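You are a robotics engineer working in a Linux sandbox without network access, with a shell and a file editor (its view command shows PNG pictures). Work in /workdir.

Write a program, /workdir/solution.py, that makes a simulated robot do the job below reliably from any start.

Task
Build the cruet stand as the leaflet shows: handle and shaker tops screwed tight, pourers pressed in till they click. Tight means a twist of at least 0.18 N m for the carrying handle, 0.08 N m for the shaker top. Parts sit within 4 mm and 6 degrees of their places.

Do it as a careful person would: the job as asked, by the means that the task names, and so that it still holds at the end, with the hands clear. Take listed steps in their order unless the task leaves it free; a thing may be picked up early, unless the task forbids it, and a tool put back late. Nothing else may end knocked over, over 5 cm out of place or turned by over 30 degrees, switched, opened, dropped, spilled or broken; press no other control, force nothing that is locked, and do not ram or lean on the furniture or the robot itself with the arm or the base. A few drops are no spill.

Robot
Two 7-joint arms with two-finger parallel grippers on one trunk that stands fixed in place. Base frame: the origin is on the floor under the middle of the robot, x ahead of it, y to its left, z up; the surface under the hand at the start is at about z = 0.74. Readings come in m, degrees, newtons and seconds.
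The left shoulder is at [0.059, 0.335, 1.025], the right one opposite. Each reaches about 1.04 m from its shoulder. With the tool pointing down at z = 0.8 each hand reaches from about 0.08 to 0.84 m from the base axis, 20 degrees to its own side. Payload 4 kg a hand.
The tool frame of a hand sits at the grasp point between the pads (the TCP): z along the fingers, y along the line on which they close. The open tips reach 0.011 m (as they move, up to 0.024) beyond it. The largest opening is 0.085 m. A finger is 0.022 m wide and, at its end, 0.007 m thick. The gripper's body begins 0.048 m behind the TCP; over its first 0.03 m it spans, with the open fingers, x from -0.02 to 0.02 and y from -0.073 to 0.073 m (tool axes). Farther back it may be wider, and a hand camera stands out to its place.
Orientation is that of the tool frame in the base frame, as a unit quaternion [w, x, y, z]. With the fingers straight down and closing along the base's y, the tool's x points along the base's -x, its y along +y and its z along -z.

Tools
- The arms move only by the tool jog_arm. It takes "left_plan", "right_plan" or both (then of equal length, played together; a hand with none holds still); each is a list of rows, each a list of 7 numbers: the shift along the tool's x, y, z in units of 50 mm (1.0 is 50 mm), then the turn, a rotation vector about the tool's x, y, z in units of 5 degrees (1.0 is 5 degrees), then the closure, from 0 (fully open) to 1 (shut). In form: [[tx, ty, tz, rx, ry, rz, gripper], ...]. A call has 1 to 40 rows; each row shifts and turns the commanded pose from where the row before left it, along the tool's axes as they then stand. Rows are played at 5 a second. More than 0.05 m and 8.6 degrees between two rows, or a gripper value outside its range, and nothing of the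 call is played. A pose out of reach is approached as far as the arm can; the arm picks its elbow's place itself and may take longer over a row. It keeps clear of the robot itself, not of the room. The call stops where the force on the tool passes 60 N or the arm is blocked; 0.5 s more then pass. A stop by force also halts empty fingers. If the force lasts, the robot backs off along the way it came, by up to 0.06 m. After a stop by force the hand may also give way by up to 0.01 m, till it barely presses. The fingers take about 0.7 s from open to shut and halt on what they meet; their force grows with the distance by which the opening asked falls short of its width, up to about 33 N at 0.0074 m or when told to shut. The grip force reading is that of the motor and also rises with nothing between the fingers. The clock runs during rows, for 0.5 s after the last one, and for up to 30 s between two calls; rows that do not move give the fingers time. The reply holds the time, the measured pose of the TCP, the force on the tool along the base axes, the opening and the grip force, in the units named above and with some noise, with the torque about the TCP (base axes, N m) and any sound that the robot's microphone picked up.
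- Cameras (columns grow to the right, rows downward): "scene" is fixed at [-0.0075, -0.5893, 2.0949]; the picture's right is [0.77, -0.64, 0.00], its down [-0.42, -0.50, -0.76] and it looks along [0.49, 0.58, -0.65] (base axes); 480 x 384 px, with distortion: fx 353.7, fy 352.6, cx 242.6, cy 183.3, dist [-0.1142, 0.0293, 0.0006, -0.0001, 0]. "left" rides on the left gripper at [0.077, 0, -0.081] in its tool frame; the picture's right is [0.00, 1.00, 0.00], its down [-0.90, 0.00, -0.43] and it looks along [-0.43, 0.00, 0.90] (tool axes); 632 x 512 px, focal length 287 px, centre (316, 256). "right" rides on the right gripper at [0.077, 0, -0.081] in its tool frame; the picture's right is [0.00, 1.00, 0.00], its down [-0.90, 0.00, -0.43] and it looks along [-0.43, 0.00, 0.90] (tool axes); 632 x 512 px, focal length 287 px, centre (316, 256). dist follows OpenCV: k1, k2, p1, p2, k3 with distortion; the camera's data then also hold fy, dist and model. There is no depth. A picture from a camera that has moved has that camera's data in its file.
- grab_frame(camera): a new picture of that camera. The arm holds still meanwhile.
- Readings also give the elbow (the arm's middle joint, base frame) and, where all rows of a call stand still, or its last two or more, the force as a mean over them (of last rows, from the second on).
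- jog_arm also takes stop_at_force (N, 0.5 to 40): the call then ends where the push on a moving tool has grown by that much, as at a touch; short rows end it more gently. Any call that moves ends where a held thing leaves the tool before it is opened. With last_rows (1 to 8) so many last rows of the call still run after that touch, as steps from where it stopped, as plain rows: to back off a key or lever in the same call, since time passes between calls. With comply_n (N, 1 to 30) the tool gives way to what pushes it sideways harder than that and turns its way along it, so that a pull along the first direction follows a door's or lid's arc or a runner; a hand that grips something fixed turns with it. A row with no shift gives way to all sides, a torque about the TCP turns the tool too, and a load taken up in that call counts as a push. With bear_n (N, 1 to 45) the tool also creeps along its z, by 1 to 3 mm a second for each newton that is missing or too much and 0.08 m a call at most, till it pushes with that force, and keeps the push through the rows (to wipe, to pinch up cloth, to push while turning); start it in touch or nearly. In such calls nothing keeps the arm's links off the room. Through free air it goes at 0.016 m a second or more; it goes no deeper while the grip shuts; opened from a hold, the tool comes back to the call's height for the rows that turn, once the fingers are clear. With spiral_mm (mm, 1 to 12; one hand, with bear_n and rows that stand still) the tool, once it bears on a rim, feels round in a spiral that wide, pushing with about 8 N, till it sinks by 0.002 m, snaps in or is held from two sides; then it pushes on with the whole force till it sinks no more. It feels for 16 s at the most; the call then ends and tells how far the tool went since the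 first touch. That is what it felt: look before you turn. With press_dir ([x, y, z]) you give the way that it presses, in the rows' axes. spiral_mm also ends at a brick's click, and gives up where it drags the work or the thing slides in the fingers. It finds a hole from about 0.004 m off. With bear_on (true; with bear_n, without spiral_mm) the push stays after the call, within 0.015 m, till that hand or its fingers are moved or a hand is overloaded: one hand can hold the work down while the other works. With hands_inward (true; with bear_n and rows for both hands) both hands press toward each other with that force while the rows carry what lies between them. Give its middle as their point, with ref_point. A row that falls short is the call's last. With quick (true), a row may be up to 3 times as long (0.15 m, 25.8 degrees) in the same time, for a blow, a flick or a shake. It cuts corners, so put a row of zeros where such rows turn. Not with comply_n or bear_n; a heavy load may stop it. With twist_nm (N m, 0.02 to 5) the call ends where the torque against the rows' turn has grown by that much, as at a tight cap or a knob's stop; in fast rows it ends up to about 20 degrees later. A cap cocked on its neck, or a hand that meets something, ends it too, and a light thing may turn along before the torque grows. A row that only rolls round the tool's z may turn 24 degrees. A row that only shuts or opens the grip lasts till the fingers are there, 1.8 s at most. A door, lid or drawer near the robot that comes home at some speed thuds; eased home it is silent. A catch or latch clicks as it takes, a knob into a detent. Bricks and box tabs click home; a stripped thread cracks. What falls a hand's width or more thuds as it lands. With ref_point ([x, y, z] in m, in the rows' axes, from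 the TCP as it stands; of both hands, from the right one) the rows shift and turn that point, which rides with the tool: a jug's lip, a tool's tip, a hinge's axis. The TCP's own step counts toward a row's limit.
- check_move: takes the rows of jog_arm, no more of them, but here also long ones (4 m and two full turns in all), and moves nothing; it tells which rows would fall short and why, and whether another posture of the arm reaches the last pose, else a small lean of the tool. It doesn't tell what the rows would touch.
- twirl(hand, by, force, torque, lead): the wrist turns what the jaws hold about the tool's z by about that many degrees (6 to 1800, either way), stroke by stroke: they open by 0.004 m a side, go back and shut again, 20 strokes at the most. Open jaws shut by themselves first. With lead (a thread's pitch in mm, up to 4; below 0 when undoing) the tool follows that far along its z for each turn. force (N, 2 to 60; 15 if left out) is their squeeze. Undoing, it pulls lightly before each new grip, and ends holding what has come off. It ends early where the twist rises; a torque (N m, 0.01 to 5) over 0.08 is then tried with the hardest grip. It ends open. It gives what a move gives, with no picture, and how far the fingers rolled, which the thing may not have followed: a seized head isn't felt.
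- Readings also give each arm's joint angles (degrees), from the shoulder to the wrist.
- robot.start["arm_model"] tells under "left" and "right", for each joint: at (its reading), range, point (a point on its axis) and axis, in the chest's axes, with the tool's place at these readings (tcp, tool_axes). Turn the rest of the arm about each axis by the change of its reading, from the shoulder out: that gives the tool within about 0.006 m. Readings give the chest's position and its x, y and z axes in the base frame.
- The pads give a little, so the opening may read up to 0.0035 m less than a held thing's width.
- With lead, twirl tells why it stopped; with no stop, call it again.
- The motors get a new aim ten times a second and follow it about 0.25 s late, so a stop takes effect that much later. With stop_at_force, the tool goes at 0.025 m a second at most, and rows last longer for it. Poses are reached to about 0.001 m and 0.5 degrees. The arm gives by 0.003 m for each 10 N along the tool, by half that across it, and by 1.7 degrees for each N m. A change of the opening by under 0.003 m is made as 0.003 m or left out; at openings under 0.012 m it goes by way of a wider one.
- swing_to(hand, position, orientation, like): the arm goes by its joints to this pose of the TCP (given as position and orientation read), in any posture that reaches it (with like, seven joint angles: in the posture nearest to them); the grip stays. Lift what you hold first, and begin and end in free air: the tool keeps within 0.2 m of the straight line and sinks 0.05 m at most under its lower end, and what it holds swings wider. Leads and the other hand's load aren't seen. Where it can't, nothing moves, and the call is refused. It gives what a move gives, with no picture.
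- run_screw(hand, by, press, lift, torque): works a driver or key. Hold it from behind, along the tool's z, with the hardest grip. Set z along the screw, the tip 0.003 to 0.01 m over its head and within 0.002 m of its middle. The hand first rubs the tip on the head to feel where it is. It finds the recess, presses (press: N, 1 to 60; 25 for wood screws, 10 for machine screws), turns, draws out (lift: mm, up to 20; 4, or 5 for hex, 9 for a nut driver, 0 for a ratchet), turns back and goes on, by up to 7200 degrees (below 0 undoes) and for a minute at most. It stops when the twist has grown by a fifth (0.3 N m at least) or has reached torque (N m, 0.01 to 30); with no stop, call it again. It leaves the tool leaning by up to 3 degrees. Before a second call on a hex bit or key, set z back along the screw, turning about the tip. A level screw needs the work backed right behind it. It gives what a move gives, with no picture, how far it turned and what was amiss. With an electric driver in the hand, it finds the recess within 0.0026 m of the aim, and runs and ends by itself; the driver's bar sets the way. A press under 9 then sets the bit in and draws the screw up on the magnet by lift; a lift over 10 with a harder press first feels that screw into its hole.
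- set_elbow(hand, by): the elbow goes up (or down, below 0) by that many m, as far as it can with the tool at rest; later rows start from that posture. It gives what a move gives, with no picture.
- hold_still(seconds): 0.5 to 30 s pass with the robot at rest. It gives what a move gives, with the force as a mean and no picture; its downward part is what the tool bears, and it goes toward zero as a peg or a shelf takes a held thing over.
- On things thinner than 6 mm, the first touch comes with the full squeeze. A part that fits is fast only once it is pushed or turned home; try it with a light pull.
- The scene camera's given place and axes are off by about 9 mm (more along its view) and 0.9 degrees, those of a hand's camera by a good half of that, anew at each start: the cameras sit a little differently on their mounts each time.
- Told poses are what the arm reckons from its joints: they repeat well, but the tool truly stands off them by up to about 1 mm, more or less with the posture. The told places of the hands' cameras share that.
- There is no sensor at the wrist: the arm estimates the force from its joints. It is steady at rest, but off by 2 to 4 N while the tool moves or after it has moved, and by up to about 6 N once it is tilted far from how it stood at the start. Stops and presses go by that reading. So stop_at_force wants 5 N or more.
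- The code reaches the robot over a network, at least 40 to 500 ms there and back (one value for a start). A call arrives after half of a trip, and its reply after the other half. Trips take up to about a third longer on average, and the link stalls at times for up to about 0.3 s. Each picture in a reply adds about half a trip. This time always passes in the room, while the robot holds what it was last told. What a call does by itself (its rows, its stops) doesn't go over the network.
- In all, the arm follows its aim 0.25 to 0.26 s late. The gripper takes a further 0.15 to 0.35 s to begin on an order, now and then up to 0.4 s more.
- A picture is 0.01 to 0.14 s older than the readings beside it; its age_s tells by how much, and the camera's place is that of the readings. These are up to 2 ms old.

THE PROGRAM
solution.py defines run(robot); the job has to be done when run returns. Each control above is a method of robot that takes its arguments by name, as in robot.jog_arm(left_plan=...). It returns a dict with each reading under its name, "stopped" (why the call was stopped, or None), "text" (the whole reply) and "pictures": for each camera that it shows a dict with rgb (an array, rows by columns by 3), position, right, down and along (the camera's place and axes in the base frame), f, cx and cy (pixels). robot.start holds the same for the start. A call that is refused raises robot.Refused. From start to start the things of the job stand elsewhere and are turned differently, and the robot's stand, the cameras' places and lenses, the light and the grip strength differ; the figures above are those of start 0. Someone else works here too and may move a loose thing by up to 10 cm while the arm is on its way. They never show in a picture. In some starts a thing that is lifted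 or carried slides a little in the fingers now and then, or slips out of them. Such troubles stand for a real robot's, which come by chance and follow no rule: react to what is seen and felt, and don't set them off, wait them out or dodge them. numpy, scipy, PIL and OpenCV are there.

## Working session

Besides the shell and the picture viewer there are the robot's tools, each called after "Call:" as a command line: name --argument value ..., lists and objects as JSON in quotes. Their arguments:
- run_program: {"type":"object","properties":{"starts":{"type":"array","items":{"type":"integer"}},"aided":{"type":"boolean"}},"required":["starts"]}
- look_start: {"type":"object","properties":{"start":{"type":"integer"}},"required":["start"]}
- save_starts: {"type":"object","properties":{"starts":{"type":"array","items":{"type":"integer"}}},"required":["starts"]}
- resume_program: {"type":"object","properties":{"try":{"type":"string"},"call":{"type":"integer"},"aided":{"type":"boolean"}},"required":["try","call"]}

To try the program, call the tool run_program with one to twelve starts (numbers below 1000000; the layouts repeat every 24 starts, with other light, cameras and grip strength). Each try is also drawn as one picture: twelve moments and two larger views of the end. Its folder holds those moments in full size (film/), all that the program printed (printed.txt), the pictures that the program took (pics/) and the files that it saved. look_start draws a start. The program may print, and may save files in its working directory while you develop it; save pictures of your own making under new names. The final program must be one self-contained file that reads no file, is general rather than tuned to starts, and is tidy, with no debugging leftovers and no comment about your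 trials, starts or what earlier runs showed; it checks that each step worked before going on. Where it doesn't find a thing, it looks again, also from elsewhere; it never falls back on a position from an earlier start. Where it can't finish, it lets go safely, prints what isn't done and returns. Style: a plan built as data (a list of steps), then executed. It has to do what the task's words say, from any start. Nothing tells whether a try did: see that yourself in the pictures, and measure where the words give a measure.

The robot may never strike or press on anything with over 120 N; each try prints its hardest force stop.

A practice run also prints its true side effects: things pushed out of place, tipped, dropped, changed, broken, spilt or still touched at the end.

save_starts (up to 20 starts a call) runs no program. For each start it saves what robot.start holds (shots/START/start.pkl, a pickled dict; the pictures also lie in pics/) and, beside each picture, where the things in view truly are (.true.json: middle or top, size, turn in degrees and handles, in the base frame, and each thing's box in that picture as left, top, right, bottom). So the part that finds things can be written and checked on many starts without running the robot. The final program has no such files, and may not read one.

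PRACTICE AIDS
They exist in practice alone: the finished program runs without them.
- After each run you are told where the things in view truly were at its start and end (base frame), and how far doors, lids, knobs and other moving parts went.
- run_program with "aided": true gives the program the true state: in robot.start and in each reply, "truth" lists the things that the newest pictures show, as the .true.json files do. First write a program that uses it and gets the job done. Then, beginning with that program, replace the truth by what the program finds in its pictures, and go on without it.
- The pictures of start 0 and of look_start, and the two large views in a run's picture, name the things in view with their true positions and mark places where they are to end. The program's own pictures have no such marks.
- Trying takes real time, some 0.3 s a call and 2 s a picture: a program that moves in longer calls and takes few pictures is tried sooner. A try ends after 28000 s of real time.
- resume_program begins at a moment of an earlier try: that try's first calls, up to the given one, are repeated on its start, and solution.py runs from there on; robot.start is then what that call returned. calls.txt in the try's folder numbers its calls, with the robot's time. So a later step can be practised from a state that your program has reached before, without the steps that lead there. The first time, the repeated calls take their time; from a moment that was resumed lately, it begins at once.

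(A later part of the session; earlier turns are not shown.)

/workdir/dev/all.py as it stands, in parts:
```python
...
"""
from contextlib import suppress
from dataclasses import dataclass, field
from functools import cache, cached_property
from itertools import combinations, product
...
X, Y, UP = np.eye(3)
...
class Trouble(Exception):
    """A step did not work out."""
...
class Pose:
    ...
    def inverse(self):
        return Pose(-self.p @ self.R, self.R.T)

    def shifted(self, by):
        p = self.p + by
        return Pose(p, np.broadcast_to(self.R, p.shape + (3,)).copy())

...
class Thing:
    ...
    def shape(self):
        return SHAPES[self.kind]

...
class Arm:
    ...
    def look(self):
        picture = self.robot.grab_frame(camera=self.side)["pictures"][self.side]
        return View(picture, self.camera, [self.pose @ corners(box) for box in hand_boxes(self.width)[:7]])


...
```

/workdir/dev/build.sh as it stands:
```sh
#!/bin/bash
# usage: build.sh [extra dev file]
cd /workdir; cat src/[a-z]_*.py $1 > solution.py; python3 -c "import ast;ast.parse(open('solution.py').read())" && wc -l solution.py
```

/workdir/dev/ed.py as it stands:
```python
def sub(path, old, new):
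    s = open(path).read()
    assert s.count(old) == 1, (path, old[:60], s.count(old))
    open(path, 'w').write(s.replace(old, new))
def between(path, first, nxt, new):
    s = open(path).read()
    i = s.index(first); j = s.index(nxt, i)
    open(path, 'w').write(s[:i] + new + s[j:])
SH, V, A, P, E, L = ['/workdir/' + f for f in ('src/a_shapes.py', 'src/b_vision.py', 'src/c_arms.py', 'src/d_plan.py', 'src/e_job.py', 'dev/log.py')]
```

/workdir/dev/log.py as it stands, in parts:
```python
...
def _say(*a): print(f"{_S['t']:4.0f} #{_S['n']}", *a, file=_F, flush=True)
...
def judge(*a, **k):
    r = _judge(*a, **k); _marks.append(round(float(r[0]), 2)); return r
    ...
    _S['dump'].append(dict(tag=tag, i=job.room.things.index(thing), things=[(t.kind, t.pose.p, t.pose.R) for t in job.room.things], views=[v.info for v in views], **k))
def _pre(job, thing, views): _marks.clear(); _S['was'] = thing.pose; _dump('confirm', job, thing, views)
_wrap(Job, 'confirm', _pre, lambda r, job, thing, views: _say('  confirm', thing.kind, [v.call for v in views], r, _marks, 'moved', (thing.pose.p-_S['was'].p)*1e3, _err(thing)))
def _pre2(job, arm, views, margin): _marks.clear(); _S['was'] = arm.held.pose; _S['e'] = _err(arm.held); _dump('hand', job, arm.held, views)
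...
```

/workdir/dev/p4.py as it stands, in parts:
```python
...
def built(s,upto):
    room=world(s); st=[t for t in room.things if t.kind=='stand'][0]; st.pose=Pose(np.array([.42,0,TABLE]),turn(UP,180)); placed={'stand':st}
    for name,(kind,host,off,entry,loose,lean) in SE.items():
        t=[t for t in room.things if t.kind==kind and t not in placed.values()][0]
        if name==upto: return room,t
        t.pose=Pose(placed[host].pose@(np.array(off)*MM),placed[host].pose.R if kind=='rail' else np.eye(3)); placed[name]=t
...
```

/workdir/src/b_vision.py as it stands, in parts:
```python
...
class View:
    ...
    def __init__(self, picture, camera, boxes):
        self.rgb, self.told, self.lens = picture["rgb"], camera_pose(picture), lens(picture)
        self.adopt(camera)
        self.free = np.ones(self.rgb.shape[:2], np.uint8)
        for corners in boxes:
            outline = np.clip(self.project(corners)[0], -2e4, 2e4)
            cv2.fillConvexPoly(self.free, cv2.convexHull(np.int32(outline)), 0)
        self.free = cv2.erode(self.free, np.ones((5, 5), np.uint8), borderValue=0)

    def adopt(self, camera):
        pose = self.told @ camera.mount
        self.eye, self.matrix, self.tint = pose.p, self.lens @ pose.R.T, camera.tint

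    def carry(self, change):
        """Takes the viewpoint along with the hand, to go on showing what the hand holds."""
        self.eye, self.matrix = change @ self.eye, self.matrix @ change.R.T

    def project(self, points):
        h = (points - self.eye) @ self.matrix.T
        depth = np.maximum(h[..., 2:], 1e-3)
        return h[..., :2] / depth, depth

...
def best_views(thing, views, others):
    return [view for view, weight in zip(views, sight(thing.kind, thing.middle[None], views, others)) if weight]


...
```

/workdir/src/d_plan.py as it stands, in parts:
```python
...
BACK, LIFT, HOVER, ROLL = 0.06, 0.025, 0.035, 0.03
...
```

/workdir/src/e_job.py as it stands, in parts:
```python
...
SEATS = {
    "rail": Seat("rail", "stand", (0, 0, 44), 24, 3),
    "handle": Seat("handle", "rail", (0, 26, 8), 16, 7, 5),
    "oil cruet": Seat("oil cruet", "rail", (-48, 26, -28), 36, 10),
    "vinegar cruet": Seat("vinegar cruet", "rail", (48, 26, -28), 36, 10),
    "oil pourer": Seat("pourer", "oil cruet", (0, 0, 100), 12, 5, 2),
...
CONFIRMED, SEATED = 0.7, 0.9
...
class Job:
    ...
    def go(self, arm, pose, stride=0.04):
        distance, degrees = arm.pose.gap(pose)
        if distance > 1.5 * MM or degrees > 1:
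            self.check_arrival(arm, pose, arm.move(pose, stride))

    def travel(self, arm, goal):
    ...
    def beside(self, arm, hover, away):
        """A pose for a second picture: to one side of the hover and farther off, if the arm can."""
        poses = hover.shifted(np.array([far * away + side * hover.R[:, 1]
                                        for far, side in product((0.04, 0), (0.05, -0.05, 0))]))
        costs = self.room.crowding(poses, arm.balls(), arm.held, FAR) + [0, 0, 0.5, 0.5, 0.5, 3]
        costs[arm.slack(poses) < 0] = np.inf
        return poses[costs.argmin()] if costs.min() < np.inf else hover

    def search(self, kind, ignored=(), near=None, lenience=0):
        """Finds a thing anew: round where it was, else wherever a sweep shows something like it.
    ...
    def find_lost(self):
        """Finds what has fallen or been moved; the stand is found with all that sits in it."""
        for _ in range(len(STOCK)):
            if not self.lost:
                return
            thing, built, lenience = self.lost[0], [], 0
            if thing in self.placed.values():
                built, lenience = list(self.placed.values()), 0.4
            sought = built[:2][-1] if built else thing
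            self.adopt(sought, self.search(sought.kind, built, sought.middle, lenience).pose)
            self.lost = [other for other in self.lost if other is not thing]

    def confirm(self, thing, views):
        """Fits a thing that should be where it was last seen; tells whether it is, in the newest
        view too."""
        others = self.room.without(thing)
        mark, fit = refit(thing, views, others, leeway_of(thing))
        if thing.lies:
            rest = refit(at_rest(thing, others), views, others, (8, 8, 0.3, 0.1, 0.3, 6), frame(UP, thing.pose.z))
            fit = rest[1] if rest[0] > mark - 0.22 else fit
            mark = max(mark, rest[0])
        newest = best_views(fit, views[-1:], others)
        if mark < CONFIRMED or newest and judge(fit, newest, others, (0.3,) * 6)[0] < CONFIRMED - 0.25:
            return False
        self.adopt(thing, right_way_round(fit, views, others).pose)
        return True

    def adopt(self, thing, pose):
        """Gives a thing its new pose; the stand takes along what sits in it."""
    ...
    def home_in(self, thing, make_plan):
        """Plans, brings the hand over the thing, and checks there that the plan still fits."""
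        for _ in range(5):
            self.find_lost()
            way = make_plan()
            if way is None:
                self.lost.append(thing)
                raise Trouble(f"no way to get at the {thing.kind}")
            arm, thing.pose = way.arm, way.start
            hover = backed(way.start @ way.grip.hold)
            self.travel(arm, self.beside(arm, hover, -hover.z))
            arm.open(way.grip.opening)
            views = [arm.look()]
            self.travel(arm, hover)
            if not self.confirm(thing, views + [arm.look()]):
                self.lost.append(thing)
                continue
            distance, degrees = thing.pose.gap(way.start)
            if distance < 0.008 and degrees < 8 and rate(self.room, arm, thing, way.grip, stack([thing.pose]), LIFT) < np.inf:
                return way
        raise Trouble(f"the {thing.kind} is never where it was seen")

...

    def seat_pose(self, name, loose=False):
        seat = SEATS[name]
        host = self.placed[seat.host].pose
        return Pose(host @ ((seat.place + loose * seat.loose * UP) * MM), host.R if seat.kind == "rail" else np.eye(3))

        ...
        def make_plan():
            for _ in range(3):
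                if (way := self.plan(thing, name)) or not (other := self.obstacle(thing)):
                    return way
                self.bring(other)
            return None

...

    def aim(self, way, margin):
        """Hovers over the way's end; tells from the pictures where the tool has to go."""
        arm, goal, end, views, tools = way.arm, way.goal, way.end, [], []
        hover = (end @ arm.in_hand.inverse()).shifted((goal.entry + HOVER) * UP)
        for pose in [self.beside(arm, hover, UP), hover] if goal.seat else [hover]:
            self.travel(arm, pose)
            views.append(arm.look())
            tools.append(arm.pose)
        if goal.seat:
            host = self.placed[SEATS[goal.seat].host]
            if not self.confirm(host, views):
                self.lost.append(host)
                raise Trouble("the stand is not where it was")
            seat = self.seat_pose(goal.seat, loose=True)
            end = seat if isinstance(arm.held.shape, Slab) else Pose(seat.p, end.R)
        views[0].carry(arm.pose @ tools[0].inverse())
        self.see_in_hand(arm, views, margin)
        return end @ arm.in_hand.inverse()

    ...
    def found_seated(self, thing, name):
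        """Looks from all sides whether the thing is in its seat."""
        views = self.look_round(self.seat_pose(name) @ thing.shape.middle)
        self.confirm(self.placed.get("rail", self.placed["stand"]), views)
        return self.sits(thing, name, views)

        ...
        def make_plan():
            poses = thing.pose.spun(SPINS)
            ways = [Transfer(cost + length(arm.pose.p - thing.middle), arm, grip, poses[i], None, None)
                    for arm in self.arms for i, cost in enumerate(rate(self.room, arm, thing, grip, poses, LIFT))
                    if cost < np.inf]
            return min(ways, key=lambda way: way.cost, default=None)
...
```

```bash
cd /workdir/dev && python3 - <<'EOF'
from ed import *
sub(SH,"from contextlib import suppress\n","from contextlib import suppress\nfrom copy import copy\n")
between(V,'''        self.free = np.ones(self.rgb.shape[:2], np.uint8)''','''    def adopt(self, camera):''','''        self.free = np.ones(self.rgb.shape[:2], np.uint8)
        self.free = cv2.erode(self.without(boxes).free, np.ones((5, 5), np.uint8), borderValue=0)

    def without(self, bodies):
        """The view less what the bodies cover; each is given by points round it."""
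        view = copy(self)
        view.free = self.free.copy()
        for points in bodies:
            outline = np.clip(self.project(points)[0], -2e4, 2e4)
            cv2.fillConvexPoly(view.free, cv2.convexHull(np.int32(outline)), 0)
        return view

''')
between(E,'''    def aim(self, way, margin):''','''            seat = self.seat_pose(goal.seat, loose=True)''','''    def aim(self, way, margin):
        """Hovers over the way's end; tells from the pictures where the tool has to go."""
        arm, goal, end, views, bare, tools = way.arm, way.goal, way.end, [], [], []
        hover = (end @ arm.in_hand.inverse()).shifted((goal.entry + HOVER) * UP)
        turned = [part for part in (arm.held, *self.placed.values()) if isinstance(part.shape, Lathe)]
        for pose in [self.beside(arm, hover, UP), hover] if goal.seat else [hover]:
            self.travel(arm, pose)
            views.append(arm.look())
            bare.append(views[-1].without(part.pose @ part.shape.around for part in turned))
            tools.append(arm.pose)
        if goal.seat:
            host = self.placed[SEATS[goal.seat].host]
            if not self.confirm(host, views if host in turned else bare):
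                self.lost.append(host)
                raise Trouble("the stand is not where it was")
''')
EOF
cd /workdir; dev/build.sh dev/log.py; python3 -m pyflakes src/*.py 2>/dev/null | head -1; cat src/[a-z]_*.py > /tmp/final.py; python3 -m pyflakes /tmp/final.py | head; grep -h "confirm" runs/03[01]_start*/log.txt | grep -v -E "confirm (rail|stand)" | grep " True " | python3 -c "
import sys,re
R=[]
for l in sys.stdin:
    m=re.search(r'confirm (.*?) \[.*?\] True \[(.*?)\]',l); v=[float(x) for x in m[2].split(',')]
    R.append((max(v[:2]),l.strip()[:170]))
for r in sorted(R)[:14]: print(r[1])
print(len(R))"
```

```text
1911 solution.py
1436 #643   confirm salt shaker [641, 643] True [0.72, 0.73, 0.71] moved [-0.1  0.  -0. ] err [-0.6 -0.3 -1.3] tilt 0/0
704 #340   confirm pourer [338, 340] True [0.74, 0.74, 0.77, 0.77, 0.64, 0.74, 0.45] moved [-1.6 -0.7  0.1] err [-0.9  0.2  0.5] tilt 90/90
863 #433   confirm pourer [431, 433] True [0.83, 0.84, 0.96, 0.86, 0.94, 0.97, 0.44] moved [-1.4 -0.2  1.5] err [-0.7 -0.6  0.9] tilt 88/90
1049 #588   confirm top [586, 588] True [0.87, 0.87, 0.91, 0.87, 0.76] moved [-0.5 -0.1  0. ] err [-0.9 -0.5 -0.6] tilt 0/0
867 #438   confirm pourer [436, 438] True [0.9, 0.81, 0.89, 0.74, 0.92, 0.89, 0.47] moved [0.6 0.3 0.4] err [-0.1 -0.6  0.5] tilt 90/90
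1087 #487   confirm pourer [485, 487] True [0.91, 0.91, 0.93, 0.93, 0.91, 0.92, 0.52] moved [0.4 0.8 0.4] err [0.2 1.1 0.5] tilt 90/90
1237 #570   confirm salt shaker [568, 570] True [0.91, 0.91, 0.95] moved [-0.3  0.3 -0. ] err [-0.3  0.9 -1.3] tilt 0/0
1253 #541   confirm pourer [539, 541] True [0.91, 0.91, 0.92, 0.91, 0.93, 0.91, 0.4] moved [ 0.9 -1.5 -0.1] err [ 1.2 -0.3  0.5] tilt 90/90
1255 #588   confirm salt shaker [586, 588] True [0.91, 0.91, 0.88] moved [ 0.2  0.2 -0. ] err [-0.4 -0.6 -1.2] tilt 0/0
1022 #454   confirm pourer [452, 454] True [0.92, 0.92, 0.89, 0.89, 0.81, 0.92, 0.19] moved [0.5 0.4 0.8] err [-0.3 -0.2  0.5] tilt 90/90
893 #435   confirm pourer [433, 435] True [0.92, 0.92, 0.94, 0.94, 0.91, 0.92, 0.39] moved [ 0.9 -2.  -0.1] err [ 1.  -0.5  0.5] tilt 90/90
1059 #544   confirm pourer [542, 544] True [0.94, 0.94, 0.85, 0.89, 0.84, 0.89, 0.25] moved [-0.9 -0.9 -1.7] err [0.1 1.2 4. ] tilt 72/90
1256 #665   confirm salt shaker [663, 665] True [0.94, 0.94, 0.94] moved [ 0.5  0.5 -0. ] err [ 0.8 -0.7 -0.9] tilt 0/0
833 #440   confirm pourer [438, 440] True [0.91, 0.95, 0.89, 0.94, 0.92, 0.95, 0.45] moved [-0.  -0.8 -0.1] err [-0.1  0.2  0.5] tilt 90/90
422
python3.13: No module named pyflakes
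```

```bash
cd /workdir; grep "  sits" runs/028_start*/log.txt runs/03[01]_start*/log.txt | python3 -c "
import sys,re
R=[]
for l in sys.stdin:
    m=re.search(r'sits (.*?) \[.*?\] (True|False) \[(.*?)\]',l); v=[float(x) for x in m[3].split(',')]
    R.append((max(v[:2]),l.strip()[5:190]))
for r in sorted(R)[:22]: print(r[1])
print(len(R))"; grep -h "confirm" runs/028_start*/log.txt runs/03[01]_start*/log.txt | grep " False " | cut -c1-150
```

```text
030_start37/log.txt:1216 #641   sits pourer [639, 641] True [1.07, 1.06] err [0.2 0.  0.4] tilt 0/0
030_start70/log.txt:1179 #543   sits pourer [541, 543] True [1.07, 1.07] err [-0.2  1.2  1.2] tilt 0/0
031_start40/log.txt: 902 #451   sits pourer [449, 451] True [1.14, 1.14] err [-0.6 -0.1  0.3] tilt 0/0
030_start58/log.txt:1578 #920   sits pot [918, 920] True [1.15, 1.15] err [ 0.7 -0.5 -0.3] tilt 0/0
028_start27/log.txt: 872 #411   sits pourer [409, 411] True [1.16, 1.16] err [-1.  -0.5  0.4] tilt 0/0
030_start36/log.txt:1455 #691   sits pepper shaker [689, 691] True [1.17, 1.17] err [-0.1 -0.7 -0.1] tilt 0/0
030_start37/log.txt: 445 #242   sits handle [240, 242] True [1.18, 1.18] err [-2.3  0.6  0.3] tilt 0/0
031_start39/log.txt: 928 #460   sits pourer [458, 460] True [1.18, 1.18] err [-0.3  0.2  0.6] tilt 0/0
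028_start24/log.txt: 785 #368   sits pourer [366, 368] True [1.19, 1.19] err [-0.2  0.9  0.4] tilt 0/0
030_start36/log.txt:2066 #1063   sits pot [1061, 1063] True [1.19, 1.19] err [-0.2 -1.8 -0.2] tilt 0/0
030_start37/log.txt:1330 #717   sits pepper shaker [715, 717] True [1.19, 1.19] err [ 1.2 -0.7 -0.7] tilt 0/0
031_start42/log.txt:1500 #914   sits pot [912, 914] True [1.19, 1.19] err [ 0.7 -2.  -0.8] tilt 0/0
028_start27/log.txt:1643 #921   sits pot [919, 921] True [1.2, 1.2] err [ 0.7  0.5 -0.6] tilt 0/0
030_start33/log.txt:1509 #919   sits pot [917, 919] True [1.2, 1.18] err [-0.2 -0.4 -0.9] tilt 0/0
030_start37/log.txt:1874 #1088   sits pot [1086, 1088] True [1.19, 1.2] err [ 1.2 -0.3 -0.7] tilt 0/0
030_start58/log.txt: 910 #458   sits pourer [456, 458] True [1.2, 1.2] err [ 0.3 -0.1  0.6] tilt 0/0
030_start77/log.txt:2152 #1060   sits pot [1058, 1060] True [1.2, 1.2] err [ 0.4 -0.7 -0.7] tilt 0/0
031_start44/log.txt:1541 #918   sits pot [916, 918] True [1.2, 1.2] err [ 1.1 -0.9 -0.6] tilt 0/0
031_start43/log.txt: 905 #370   sits pourer [368, 370] True [1.21, 1.21] err [-1.3  0.2  0.7] tilt 0/0
030_start58/log.txt: 756 #352   sits oil cruet [350, 352] True [1.22, 1.21] err [ 2.2 -0.6 -0.3] tilt 0/0
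030_start77/log.txt:1529 #696   sits pepper shaker [694, 696] True [1.22, 1.22] err [-0.7 -1.7 -0.7] tilt 0/0
031_start40/log.txt:1540 #907   sits pot [905, 907] True [1.22, 1.21] err [-0.2 -0.3 -0.9] tilt 0/0
226
 156 #66   confirm stand [64, 66] False [0.24, 0.46] moved [0. 0. 0.] err [ 65.5 -24.8  -0.4] tilt 0/0 dyaw 10.0
1277 #600   confirm rail [598, 600] False [0.64, 0.63] moved [0. 0. 0.] err [-0.8  0.2 -0.5] tilt 0/0 dyaw -0.0
1193 #656   confirm pepper shaker [654, 656] False [0.0, 0.0, 0.0, 0.0] moved [0. 0. 0.] err [-4.3  1.5 -0.9] tilt 90/90
2352 #1369   confirm pot [1367, 1369] False [-0.38, -0.16] moved [0. 0. 0.] err [-13.7  41.2  17.8] tilt 0/90
1079 #487   confirm vinegar cruet [485, 487] False [1.38, 1.38, 0.0] moved [0. 0. 0.] err [ 0.8 -0.5 -0.6] tilt 0/0
1610 #803   confirm top [801, 803] False [0.4, 0.4] moved [0. 0. 0.] err [ -1.6 -58.3  -1. ] tilt 0/0
1013 #427   confirm pourer [425, 427] False [-0.5, -0.49, -0.5, -0.5] moved [0. 0. 0.] err [ 93.8 -14.8   0.5] tilt 90/90
 672 #341   confirm pourer [339, 341] False [0.48, 0.47, 0.47, 0.47] moved [0. 0. 0.] err [ 78.1 -14.5  -7.5] tilt 90/61
1103 #466   confirm rail [464, 466] False [0.63, 0.63] moved [0. 0. 0.] err [-0.   0.1 -0.3] tilt 0/0 dyaw 0.4
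1192 #511   confirm rail [509, 511] False [0.63, 0.64] moved [0. 0. 0.] err [-0.6 -0.8  0.1] tilt 0/0 dyaw 0.3
1317 #563   confirm rail [561, 563] False [0.66, 0.65] moved [0. 0. 0.] err [-0.2 -0.3 -0.1] tilt 0/0 dyaw 0.3
1443 #615   confirm rail [613, 615] False [0.63, 0.63] moved [0. 0. 0.] err [-0.1 -0.3 -0. ] tilt 0/0 dyaw 0.2
1561 #667   confirm rail [665, 667] False [0.64, 0.64] moved [0. 0. 0.] err [-0.2 -0.3  0. ] tilt 0/0 dyaw 0.3
 841 #386   confirm pourer [384, 386] False [-0.41, -0.44, -0.44, -0.41] moved [0. 0. 0.] err [96.4 -0.3  0.5] tilt 90/90
```

```bash
cd /workdir/dev && python3 - <<'EOF'
from ed import *
sub(E,'''    def confirm(self, thing, views):''','''    def confirm(self, thing, views, lenience=0):''')
sub(E,'''        newest = best_views(fit, views[-1:], others)
        if mark < CONFIRMED or newest and judge(fit, newest, others, (0.3,) * 6)[0] < CONFIRMED - 0.25:''',
'''        newest, needed = best_views(fit, views[-1:], others), CONFIRMED - lenience
        if mark < needed or newest and judge(fit, newest, others, (0.3,) * 6)[0] < needed - 0.25:''')
sub(E,'''        for _ in range(5):
            self.find_lost()
            way = make_plan()''','''        for lenience in (0, 0, 0.1, 0.15, 0.2):
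            self.find_lost()
            way = make_plan()''')
sub(E,"views + [arm.look()]):\n                self.lost.append(thing)\n                continue","views + [arm.look()], lenience):\n                self.lost.append(thing)\n                continue")
sub(E,'''            if not self.confirm(host, views if host in turned else bare):
                self.lost.append(host)''','''            if not (host in turned and self.confirm(host, views) or self.confirm(self.base(), bare)):
                self.lost.append(host)''')
sub(E,'''        self.confirm(self.placed.get("rail", self.placed["stand"]), views)''','''        self.confirm(self.base(), views)''')
sub(E,'''    def seat_pose(self, name, loose=False):''','''    def base(self):
        """The uppermost plate of the stand, as far as it is built."""
        return self.placed.get("rail", self.placed["stand"])

    def seat_pose(self, name, loose=False):''')
sub(E,'''            sought = built[:2][-1] if built else thing''','''            sought = self.base() if built else thing''')
sub(L,"def _pre(job, thing, views):","def _pre(job, thing, views, lenience=0):")
sub(L,"lambda r, job, thing, views: _say('  confirm'","lambda r, job, thing, views, lenience=0: _say('  confirm'")
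EOF
cd /workdir; dev/build.sh dev/log.py; cat dev/show.sh
```

```text
1915 solution.py
#!/bin/bash
d=/workdir/runs/$1_start$2
f=$d/log.txt; [ -f $f ] || f=$d/printed.txt
grep -v '^ *\.$' $f | grep -v '^  File\|^    [a-z~^]\|^      *[~^]' | sed -e "s/jog_arm //; s/{'stop_at_force': \([0-9]*\)}/f\1/; s/  */ /g; s/\[ /[/g; s/ \]/]/g" | cut -c1-${W:-200}
```

Call:
run_program --starts '[115,98,100,103,97,101,102,104]'

```text
start 115: the program ran to its end; ended at 1810 s after 868 calls; force stops 0; side effects: none; picture: runs/032_start115/film.png
truly, at the start (base frame, m): cruet stand middle [0.64, 0.037, 0.774], turned -78.0 degrees; holed rail middle [0.607, 0.284, 0.774], turned -89.0 degrees; green oil cruet middle [0.652, -0.272, 0.806], turned -143.0 degrees; brown vinegar cruet middle [0.759, -0.118, 0.806], turned 173.0 degrees; white salt shaker middle [0.724, -0.352, 0.756], turned 179.0 degrees; black pepper shaker middle [0.657, -0.192, 0.783], turned 124.0 degrees; blue toothpick pot middle [0.576, -0.102, 0.783], turned 105.0 degrees; carrying handle middle [0.741, 0.232, 0.772], turned -129.0 degrees; pourer middle [0.716, 0.345, 0.772], turned -89.0 degrees; pourer middle [0.717, 0.285, 0.772], turned -89.0 degrees; shaker top middle [0.653, -0.128, 0.758], turned 96.0 degrees; shaker top middle [0.583, -0.249, 0.758], turned 178.0 degrees; red drying board middle [0.662, 0.284, 0.756], turned -89.0 degrees; white cruet board middle [0.65, -0.2, 0.745], turned -90.0 degrees; cruet stand leaflet middle [0.923, 0.12, 0.873], turned -89.0 degrees
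truly, at the end (base frame, m): cruet stand middle [0.421, 0.0, 0.774], turned -180.0 degrees; holed rail middle [0.421, 0.0, 0.788], turned 180.0 degrees; green oil cruet middle [0.469, -0.027, 0.812], turned -98.0 degrees; brown vinegar cruet middle [0.374, -0.025, 0.812], turned 173.0 degrees; white salt shaker middle [0.474, 0.034, 0.789], turned 120.0 degrees; black pepper shaker middle [0.37, 0.033, 0.789], turned -41.0 degrees; blue toothpick pot middle [0.422, 0.036, 0.789], turned 90.0 degrees; carrying handle middle [0.421, -0.026, 0.855], turned 98.0 degrees; pourer middle [0.469, -0.027, 0.882], turned -172.0 degrees; pourer middle [0.374, -0.025, 0.882], turned -158.0 degrees; shaker top middle [0.37, 0.033, 0.823], turned -105.0 degrees; shaker top middle [0.474, 0.034, 0.823], turned -54.0 degrees; blue saucer middle [0.57, -0.55, 0.758], turned -90.0 degrees; white cruet board middle [0.65, -0.2, 0.745], turned -90.0 degrees
The cruet stand is built.

start 98: the program ran to its end; ended at 1485 s after 833 calls; force stops 0; side effects: none; picture: runs/032_start98/film.png
truly, at the start (base frame, m): cruet stand middle [0.64, -0.01, 0.774], turned -178.0 degrees; holed rail middle [0.606, 0.208, 0.774], turned -77.0 degrees; green oil cruet middle [0.728, -0.329, 0.806], turned 141.0 degrees; brown vinegar cruet middle [0.735, -0.204, 0.806], turned -88.0 degrees; white salt shaker middle [0.624, -0.337, 0.783], turned -125.0 degrees; black pepper shaker middle [0.639, -0.119, 0.756], turned 2.0 degrees; blue toothpick pot middle [0.658, -0.252, 0.783], turned -88.0 degrees; carrying handle middle [0.755, 0.171, 0.765], turned -172.0 degrees; pourer middle [0.699, 0.292, 0.772], turned -77.0 degrees; pourer middle [0.713, 0.233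, 0.772], turned -77.0 degrees; shaker top middle [0.563, -0.185, 0.758], turned 142.0 degrees; shaker top middle [0.569, -0.267, 0.758], turned -81.0 degrees; red drying board middle [0.659, 0.221, 0.756], turned -77.0 degrees; white cruet board middle [0.658, -0.252, 0.745], turned -88.0 degrees; cruet stand leaflet middle [0.922, 0.084, 0.873], turned -91.0 degrees; cake box left side middle [0.519, 0.213, 0.566], turned to 0.0 degrees (shut 90.0, open 0.0)
truly, at the end (base frame, m): cruet stand middle [0.42, 0.0, 0.774], turned 180.0 degrees; holed rail middle [0.421, 0.0, 0.788], turned 179.0 degrees; green oil cruet middle [0.469, -0.028, 0.812], turned 172.0 degrees; brown vinegar cruet middle [0.371, -0.024, 0.812], turned -39.0 degrees; white salt shaker middle [0.475, 0.033, 0.789], turned -35.0 degrees; black pepper shaker middle [0.37, 0.035, 0.789], turned 150.0 degrees; blue toothpick pot middle [0.421, 0.036, 0.789], turned -103.0 degrees; carrying handle middle [0.42, -0.026, 0.855], turned 111.0 degrees; pourer middle [0.469, -0.028, 0.882], turned -17.0 degrees; pourer middle [0.371, -0.024, 0.882], turned -4.0 degrees; shaker top middle [0.475, 0.033, 0.823], turned -54.0 degrees; shaker top middle [0.37, 0.035, 0.823], turned -32.0 degrees; white cruet board middle [0.658, -0.252, 0.745], turned -88.0 degrees; blue saucer middle [0.57, -0.6, 0.758], turned -90.0 degrees
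truly, parts that move: cake box left side turns from 90 (shut) to 0 (open) degrees: 0 at the start, 0 to 0 on the way, 0 at the end; cake box back wall turns from 90 (shut) to 0 (open) degrees: -0 at the start, -0 to -0 on the way, -0 at the end; cake box lid turns from 90 (shut) to 0 (open) degrees: 0 at the start, 0 to 0 on the way, 0 at the end; cake box right lid wing turns from 90 (shut) to 0 (open) degrees: 0 at the start, 0 to 0 on the way, 0 at the end; cake box left lid wing turns from 90 (shut) to 0 (open) degrees: 0 at the start, 0 to 0 on the way, 0 at the end
The cruet stand is built.

start 100: the program ran to its end; ended at 2046 s after 1212 calls; force stops 0; side effects: none; picture: runs/032_start100/film.png
truly, at the start (base frame, m): cruet stand middle [0.568, -0.117, 0.774], turned -34.0 degrees; holed rail middle [0.595, 0.13, 0.774], turned -90.0 degrees; green oil cruet middle [0.843, -0.469, 0.762], turned 89.0 degrees; brown vinegar cruet middle [0.748, -0.322, 0.806], turned -93.0 degrees; white salt shaker middle [0.633, -0.439, 0.783], turned -31.0 degrees; black pepper shaker middle [0.662, -0.214, 0.756], turned 153.0 degrees; blue toothpick pot middle [0.682, -0.326, 0.783], turned 75.0 degrees; carrying handle middle [0.705, 0.07, 0.821], turned -90.0 degrees; pourer middle [0.557, 0.017, 0.75], turned 67.0 degrees; pourer middle [0.684, 0.016, 0.75], turned -118.0 degrees; shaker top middle [0.6, -0.359, 0.758], turned -170.0 degrees; shaker top middle [0.703, -0.41, 0.758], turned -81.0 degrees; red drying board middle [0.65, 0.13, 0.756], turned -90.0 degrees; white cruet board middle [0.65, -0.35, 0.745], turned -90.0 degrees; blue saucer middle [0.57, -0.7, 0.758], turned -90.0 degrees; cruet stand leaflet middle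 [0.906, -0.063, 0.873], turned -84.0 degrees
truly, at the end (base frame, m): cruet stand middle [0.419, 0.0, 0.774], turned 179.0 degrees; holed rail middle [0.419, 0.0, 0.788], turned 179.0 degrees; green oil cruet middle [0.466, -0.027, 0.812], turned -143.0 degrees; brown vinegar cruet middle [0.37, -0.026, 0.812], turned -82.0 degrees; white salt shaker middle [0.473, 0.033, 0.789], turned 161.0 degrees; black pepper shaker middle [0.366, 0.035, 0.789], turned 98.0 degrees; blue toothpick pot middle [0.42, 0.035, 0.789], turned 58.0 degrees; carrying handle middle [0.419, -0.026, 0.855], turned -100.0 degrees; pourer middle [0.466, -0.027, 0.882], turned 64.0 degrees; pourer middle [0.37, -0.026, 0.882], turned -1.0 degrees; shaker top middle [0.366, 0.035, 0.823], turned 46.0 degrees; white cruet board middle [0.65, -0.35, 0.745], turned -90.0 degrees
oil cruet: it slipped from the fingers
salt shaker: it slipped from the fingers
The cruet stand is built.

start 103: the program ran to its end; ended at 1697 s after 904 calls; force stops 0; side effects: none; picture: runs/032_start103/film.png
truly, at the start (base frame, m): cruet stand middle [0.592, -0.093, 0.774], turned -142.0 degrees; holed rail middle [0.545, 0.13, 0.774], turned -90.0 degrees; green oil cruet middle [0.711, -0.41, 0.806], turned 128.0 degrees; brown vinegar cruet middle [0.689, -0.525, 0.763], turned 179.0 degrees; white salt shaker middle [0.694, -0.201, 0.756], turned 176.0 degrees; black pepper shaker middle [0.6, -0.285, 0.783], turned -90.0 degrees; blue toothpick pot middle [0.636, -0.373, 0.783], turned -42.0 degrees; carrying handle middle [0.655, 0.07, 0.821], turned -90.0 degrees; pourer middle [0.655, 0.19, 0.772], turned -90.0 degrees; pourer middle [0.655, 0.13, 0.772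], turned -90.0 degrees; shaker top middle [0.537, -0.279, 0.758], turned -180.0 degrees; shaker top middle [0.566, -0.357, 0.758], turned 117.0 degrees; blue saucer middle [0.52, -0.7, 0.758], turned -90.0 degrees; glass holder middle [0.64, -0.697, 0.775], turned -90.0 degrees; white cruet board middle [0.6, -0.35, 0.745], turned -90.0 degrees; white serving board middle [0.615, -0.7, 0.745], turned -90.0 degrees
truly, at the end (base frame, m): cruet stand middle [0.382, -0.05, 0.774], turned 178.0 degrees; holed rail middle [0.382, -0.051, 0.788], turned 178.0 degrees; green oil cruet middle [0.43, -0.08, 0.812], turned 66.0 degrees; brown vinegar cruet middle [0.333, -0.076, 0.812], turned 25.0 degrees; white salt shaker middle [0.436, -0.021, 0.789], turned -94.0 degrees; black pepper shaker middle [0.332, -0.017, 0.789], turned 14.0 degrees; blue toothpick pot middle [0.382, -0.015, 0.789], turned -27.0 degrees; carrying handle middle [0.381, -0.076, 0.855], turned -120.0 degrees; pourer middle [0.43, -0.08, 0.882], turned -48.0 degrees; pourer middle [0.333, -0.076, 0.882], turned -49.0 degrees; shaker top middle [0.436, -0.021, 0.823], turned -89.0 degrees; shaker top middle [0.332, -0.017, 0.823], turned -169.0 degrees; white cruet board middle [0.6, -0.35, 0.745], turned -90.0 degrees
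The cruet stand is built.

start 97: the program ran to its end; ended at 1973 s after 1071 calls; force stops 0; side effects: none; picture: runs/032_start97/film.png
truly, at the start (base frame, m): cruet stand middle [0.599, -0.122, 0.774], turned -8.0 degrees; holed rail middle [0.545, 0.13, 0.774], turned -90.0 degrees; green oil cruet middle [0.68, -0.53, 0.763], turned 176.0 degrees; brown vinegar cruet middle [0.703, -0.264, 0.806], turned 105.0 degrees; white salt shaker middle [0.422, -0.287, 0.756], turned 89.0 degrees; black pepper shaker middle [0.533, -0.377, 0.783], turned 68.0 degrees; blue toothpick pot middle [0.602, -0.411, 0.783], turned -108.0 degrees; carrying handle middle [0.677, 0.085, 0.772], turned 127.0 degrees; pourer middle [0.655, 0.19, 0.772], turned -90.0 degrees; pourer middle [0.548, 0.021, 0.75], turned 109.0 degrees; shaker top middle [0.587, -0.294, 0.758], turned 88.0 degrees; shaker top middle [0.658, -0.392, 0.758], turned -128.0 degrees; red drying board middle [0.6, 0.13, 0.756], turned -90.0 degrees; white cruet board middle [0.6, -0.35, 0.745], turned -90.0 degrees; blue saucer middle [0.52, -0.7, 0.758], turned -90.0 degrees
truly, at the end (base frame, m): cruet stand middle [0.38, -0.05, 0.774], turned 174.0 degrees; holed rail middle [0.38, -0.05, 0.788], turned 174.0 degrees; green oil cruet middle [0.426, -0.083, 0.812], turned 166.0 degrees; brown vinegar cruet middle [0.33, -0.072, 0.812], turned 135.0 degrees; white salt shaker middle [0.437, -0.025, 0.789], turned 12.0 degrees; black pepper shaker middle [0.333, -0.013, 0.789], turned -113.0 degrees; blue toothpick pot middle [0.384, -0.014, 0.789], turned 57.0 degrees; carrying handle middle [0.377, -0.076, 0.855], turned 145.0 degrees; pourer middle [0.426,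 -0.083, 0.882], turned -94.0 degrees; pourer middle [0.33, -0.072, 0.882], turned -19.0 degrees; shaker top middle [0.437, -0.025, 0.823], turned 178.0 degrees; shaker top middle [0.333, -0.013, 0.823], turned 11.0 degrees; white cruet board middle [0.6, -0.35, 0.745], turned -90.0 degrees
The cruet stand is built.

start 101: the program ran to its end; ended at 2158 s after 1137 calls; force stops 0; side effects: none; picture: runs/032_start101/film.png
truly, at the start (base frame, m): cruet stand middle [0.634, -0.054, 0.774], turned -86.0 degrees; holed rail middle [0.595, 0.18, 0.774], turned -90.0 degrees; green oil cruet middle [0.749, -0.336, 0.806], turned -66.0 degrees; brown vinegar cruet middle [0.673, -0.13, 0.779], turned 9.0 degrees; white salt shaker middle [0.65, -0.365, 0.783], turned -90.0 degrees; black pepper shaker middle [0.566, -0.317, 0.783], turned -116.0 degrees; blue toothpick pot middle [0.681, -0.291, 0.783], turned -156.0 degrees; carrying handle middle [0.725, 0.129, 0.772], turned 134.0 degrees; pourer middle [0.64, 0.069, 0.75], turned -65.0 degrees; pourer middle [0.701, 0.071, 0.75], turned 82.0 degrees; shaker top middle [0.575, -0.26, 0.758], turned -90.0 degrees; shaker top middle [0.567, -0.205, 0.758], turned -136.0 degrees; red drying board middle [0.65, 0.18, 0.756], turned -90.0 degrees; white cruet board middle [0.65, -0.3, 0.745], turned -90.0 degrees; cruet stand leaflet middle [0.903, -0.022, 0.873], turned -91.0 degrees
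truly, at the end (base frame, m): cruet stand middle [0.422, 0.0, 0.774], turned 178.0 degrees; holed rail middle [0.422, 0.0, 0.788], turned 178.0 degrees; green oil cruet middle [0.468, -0.028, 0.812], turned -69.0 degrees; brown vinegar cruet middle [0.372, -0.025, 0.812], turned 90.0 degrees; white salt shaker middle [0.475, 0.033, 0.789], turned -53.0 degrees; black pepper shaker middle [0.37, 0.036, 0.789], turned -34.0 degrees; blue toothpick pot middle [0.422, 0.037, 0.789], turned -171.0 degrees; carrying handle middle [0.422, -0.026, 0.855], turned -66.0 degrees; pourer middle [0.468, -0.028, 0.882], turned 91.0 degrees; pourer middle [0.372, -0.025, 0.882], turned -49.0 degrees; shaker top middle [0.37, 0.036, 0.823], turned 11.0 degrees; shaker top middle [0.475, 0.033, 0.823], turned -83.0 degrees; white cruet board middle [0.65, -0.3, 0.745], turned -90.0 degrees
oil pourer: it slipped from the fingers
oil pourer: it slipped from the fingers
vinegar pourer: it slipped from the fingers
The cruet stand is built.

start 102: the program ran to its end; ended at 1653 s after 934 calls; force stops 0; side effects: none; picture: runs/032_start102/film.png
truly, at the start (base frame, m): cruet stand middle [0.631, -0.071, 0.774], turned 73.0 degrees; holed rail middle [0.645, 0.18, 0.774], turned -90.0 degrees; green oil cruet middle [0.678, -0.473, 0.762], turned 1.0 degrees; brown vinegar cruet middle [0.793, -0.207, 0.806], turned 176.0 degrees; white salt shaker middle [0.598, -0.17, 0.765], turned -3.0 degrees; black pepper shaker middle [0.696, -0.256, 0.783], turned 164.0 degrees; blue toothpick pot middle [0.685, -0.353, 0.783], turned 142.0 degrees; carrying handle middle [0.754, 0.081, 0.764], turned -8.0 degrees; pourer middle [0.646, 0.065, 0.75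], turned -120.0 degrees; pourer middle [0.755, 0.18, 0.772], turned -90.0 degrees; shaker top middle [0.753, -0.315, 0.758], turned 89.0 degrees; shaker top middle [0.625, -0.285, 0.758], turned -20.0 degrees; red drying board middle [0.7, 0.18, 0.756], turned -90.0 degrees; white cruet board middle [0.7, -0.3, 0.745], turned -90.0 degrees
truly, at the end (base frame, m): cruet stand middle [0.421, 0.0, 0.774], turned -179.0 degrees; holed rail middle [0.421, 0.0, 0.788], turned -178.0 degrees; green oil cruet middle [0.471, -0.024, 0.812], turned -53.0 degrees; brown vinegar cruet middle [0.374, -0.028, 0.812], turned 174.0 degrees; white salt shaker middle [0.472, 0.036, 0.789], turned 165.0 degrees; black pepper shaker middle [0.369, 0.032, 0.789], turned -116.0 degrees; blue toothpick pot middle [0.42, 0.035, 0.789], turned 126.0 degrees; carrying handle middle [0.421, -0.026, 0.855], turned -83.0 degrees; pourer middle [0.374, -0.028, 0.882], turned -178.0 degrees; pourer middle [0.471, -0.024, 0.882], turned -131.0 degrees; shaker top middle [0.369, 0.032, 0.823], turned -179.0 degrees; shaker top middle [0.472, 0.036, 0.823], turned 65.0 degrees; white cruet board middle [0.7, -0.3, 0.745], turned -90.0 degrees
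The cruet stand is built.

start 104: the program ran to its end; ended at 1718 s after 972 calls; force stops 0; side effects: none; picture: runs/032_start104/film.png
truly, at the start (base frame, m): cruet stand middle [0.644, -0.015, 0.774], turned -5.0 degrees; holed rail middle [0.561, 0.232, 0.774], turned -88.0 degrees; green oil cruet middle [0.678, -0.295, 0.806], turned -90.0 degrees; brown vinegar cruet middle [0.678, -0.205, 0.806], turned -90.0 degrees; white salt shaker middle [0.71, -0.399, 0.756], turned 0.0 degrees; black pepper shaker middle [0.529, -0.213, 0.783], turned -53.0 degrees; blue toothpick pot middle [0.605, -0.2, 0.783], turned -56.0 degrees; carrying handle middle [0.662, 0.11, 0.753], turned 85.0 degrees; pourer middle [0.682, 0.084, 0.75], turned -36.0 degrees; pourer middle [0.671, 0.237, 0.772], turned -88.0 degrees; shaker top middle [0.541, -0.154, 0.758], turned -1.0 degrees; shaker top middle [0.546, -0.288, 0.758], turned 128.0 degrees; white cruet board middle [0.6, -0.25, 0.745], turned -90.0 degrees; blue saucer middle [0.52, -0.6, 0.758], turned -90.0 degrees; red drying board middle [0.616, 0.235, 0.756], turned -88.0 degrees; glass holder middle [0.64, -0.597, 0.775], turned -90.0 degrees
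truly, at the end (base frame, m): cruet stand middle [0.422, 0.001, 0.774], turned 177.0 degrees; holed rail middle [0.422, 0.001, 0.788], turned 177.0 degrees; green oil cruet middle [0.468, -0.028, 0.812], turned -44.0 degrees; brown vinegar cruet middle [0.374, -0.023, 0.812], turned -14.0 degrees; white salt shaker middle [0.475, 0.033, 0.789], turned 5.0 degrees; black pepper shaker middle [0.372, 0.038, 0.789], turned 101.0 degrees; blue toothpick pot middle [0.423, 0.036, 0.789], turned -56.0 degrees; carrying handle middle [0.421, -0.025, 0.855], turned 102.0 degrees; pourer middle [0.374, -0.023, 0.882], turned 26.0 degrees; pourer middle [0.468, -0.028, 0.882], turned -43.0 degrees; shaker top middle [0.475, 0.033, 0.823], turned 34.0 degrees; shaker top middle [0.372, 0.038, 0.823], turned -78.0 degrees; white cruet board middle [0.6, -0.25, 0.745], turned -90.0 degrees; blue saucer middle [0.52, -0.6, 0.758], turned -90.0 degrees; glass holder middle [0.64, -0.597, 0.775], turned -90.0 degrees
truly, parts that move: cake box lid turns from 90 (shut) to 0 (open) degrees: 0 at the start, 0 to 0 on the way, 0 at the end; cake box right lid wing turns from 90 (shut) to 0 (open) degrees: 0 at the start, 0 to 0 on the way, 0 at the end; cake box left lid wing turns from 90 (shut) to 0 (open) degrees: 0 at the start, 0 to 0 on the way, 0 at the end; cake box lid flap turns from 90 (shut) to 0 (open) degrees: 0 at the start, 0 to 0 on the way, 0 at the end
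The cruet stand is built.
```

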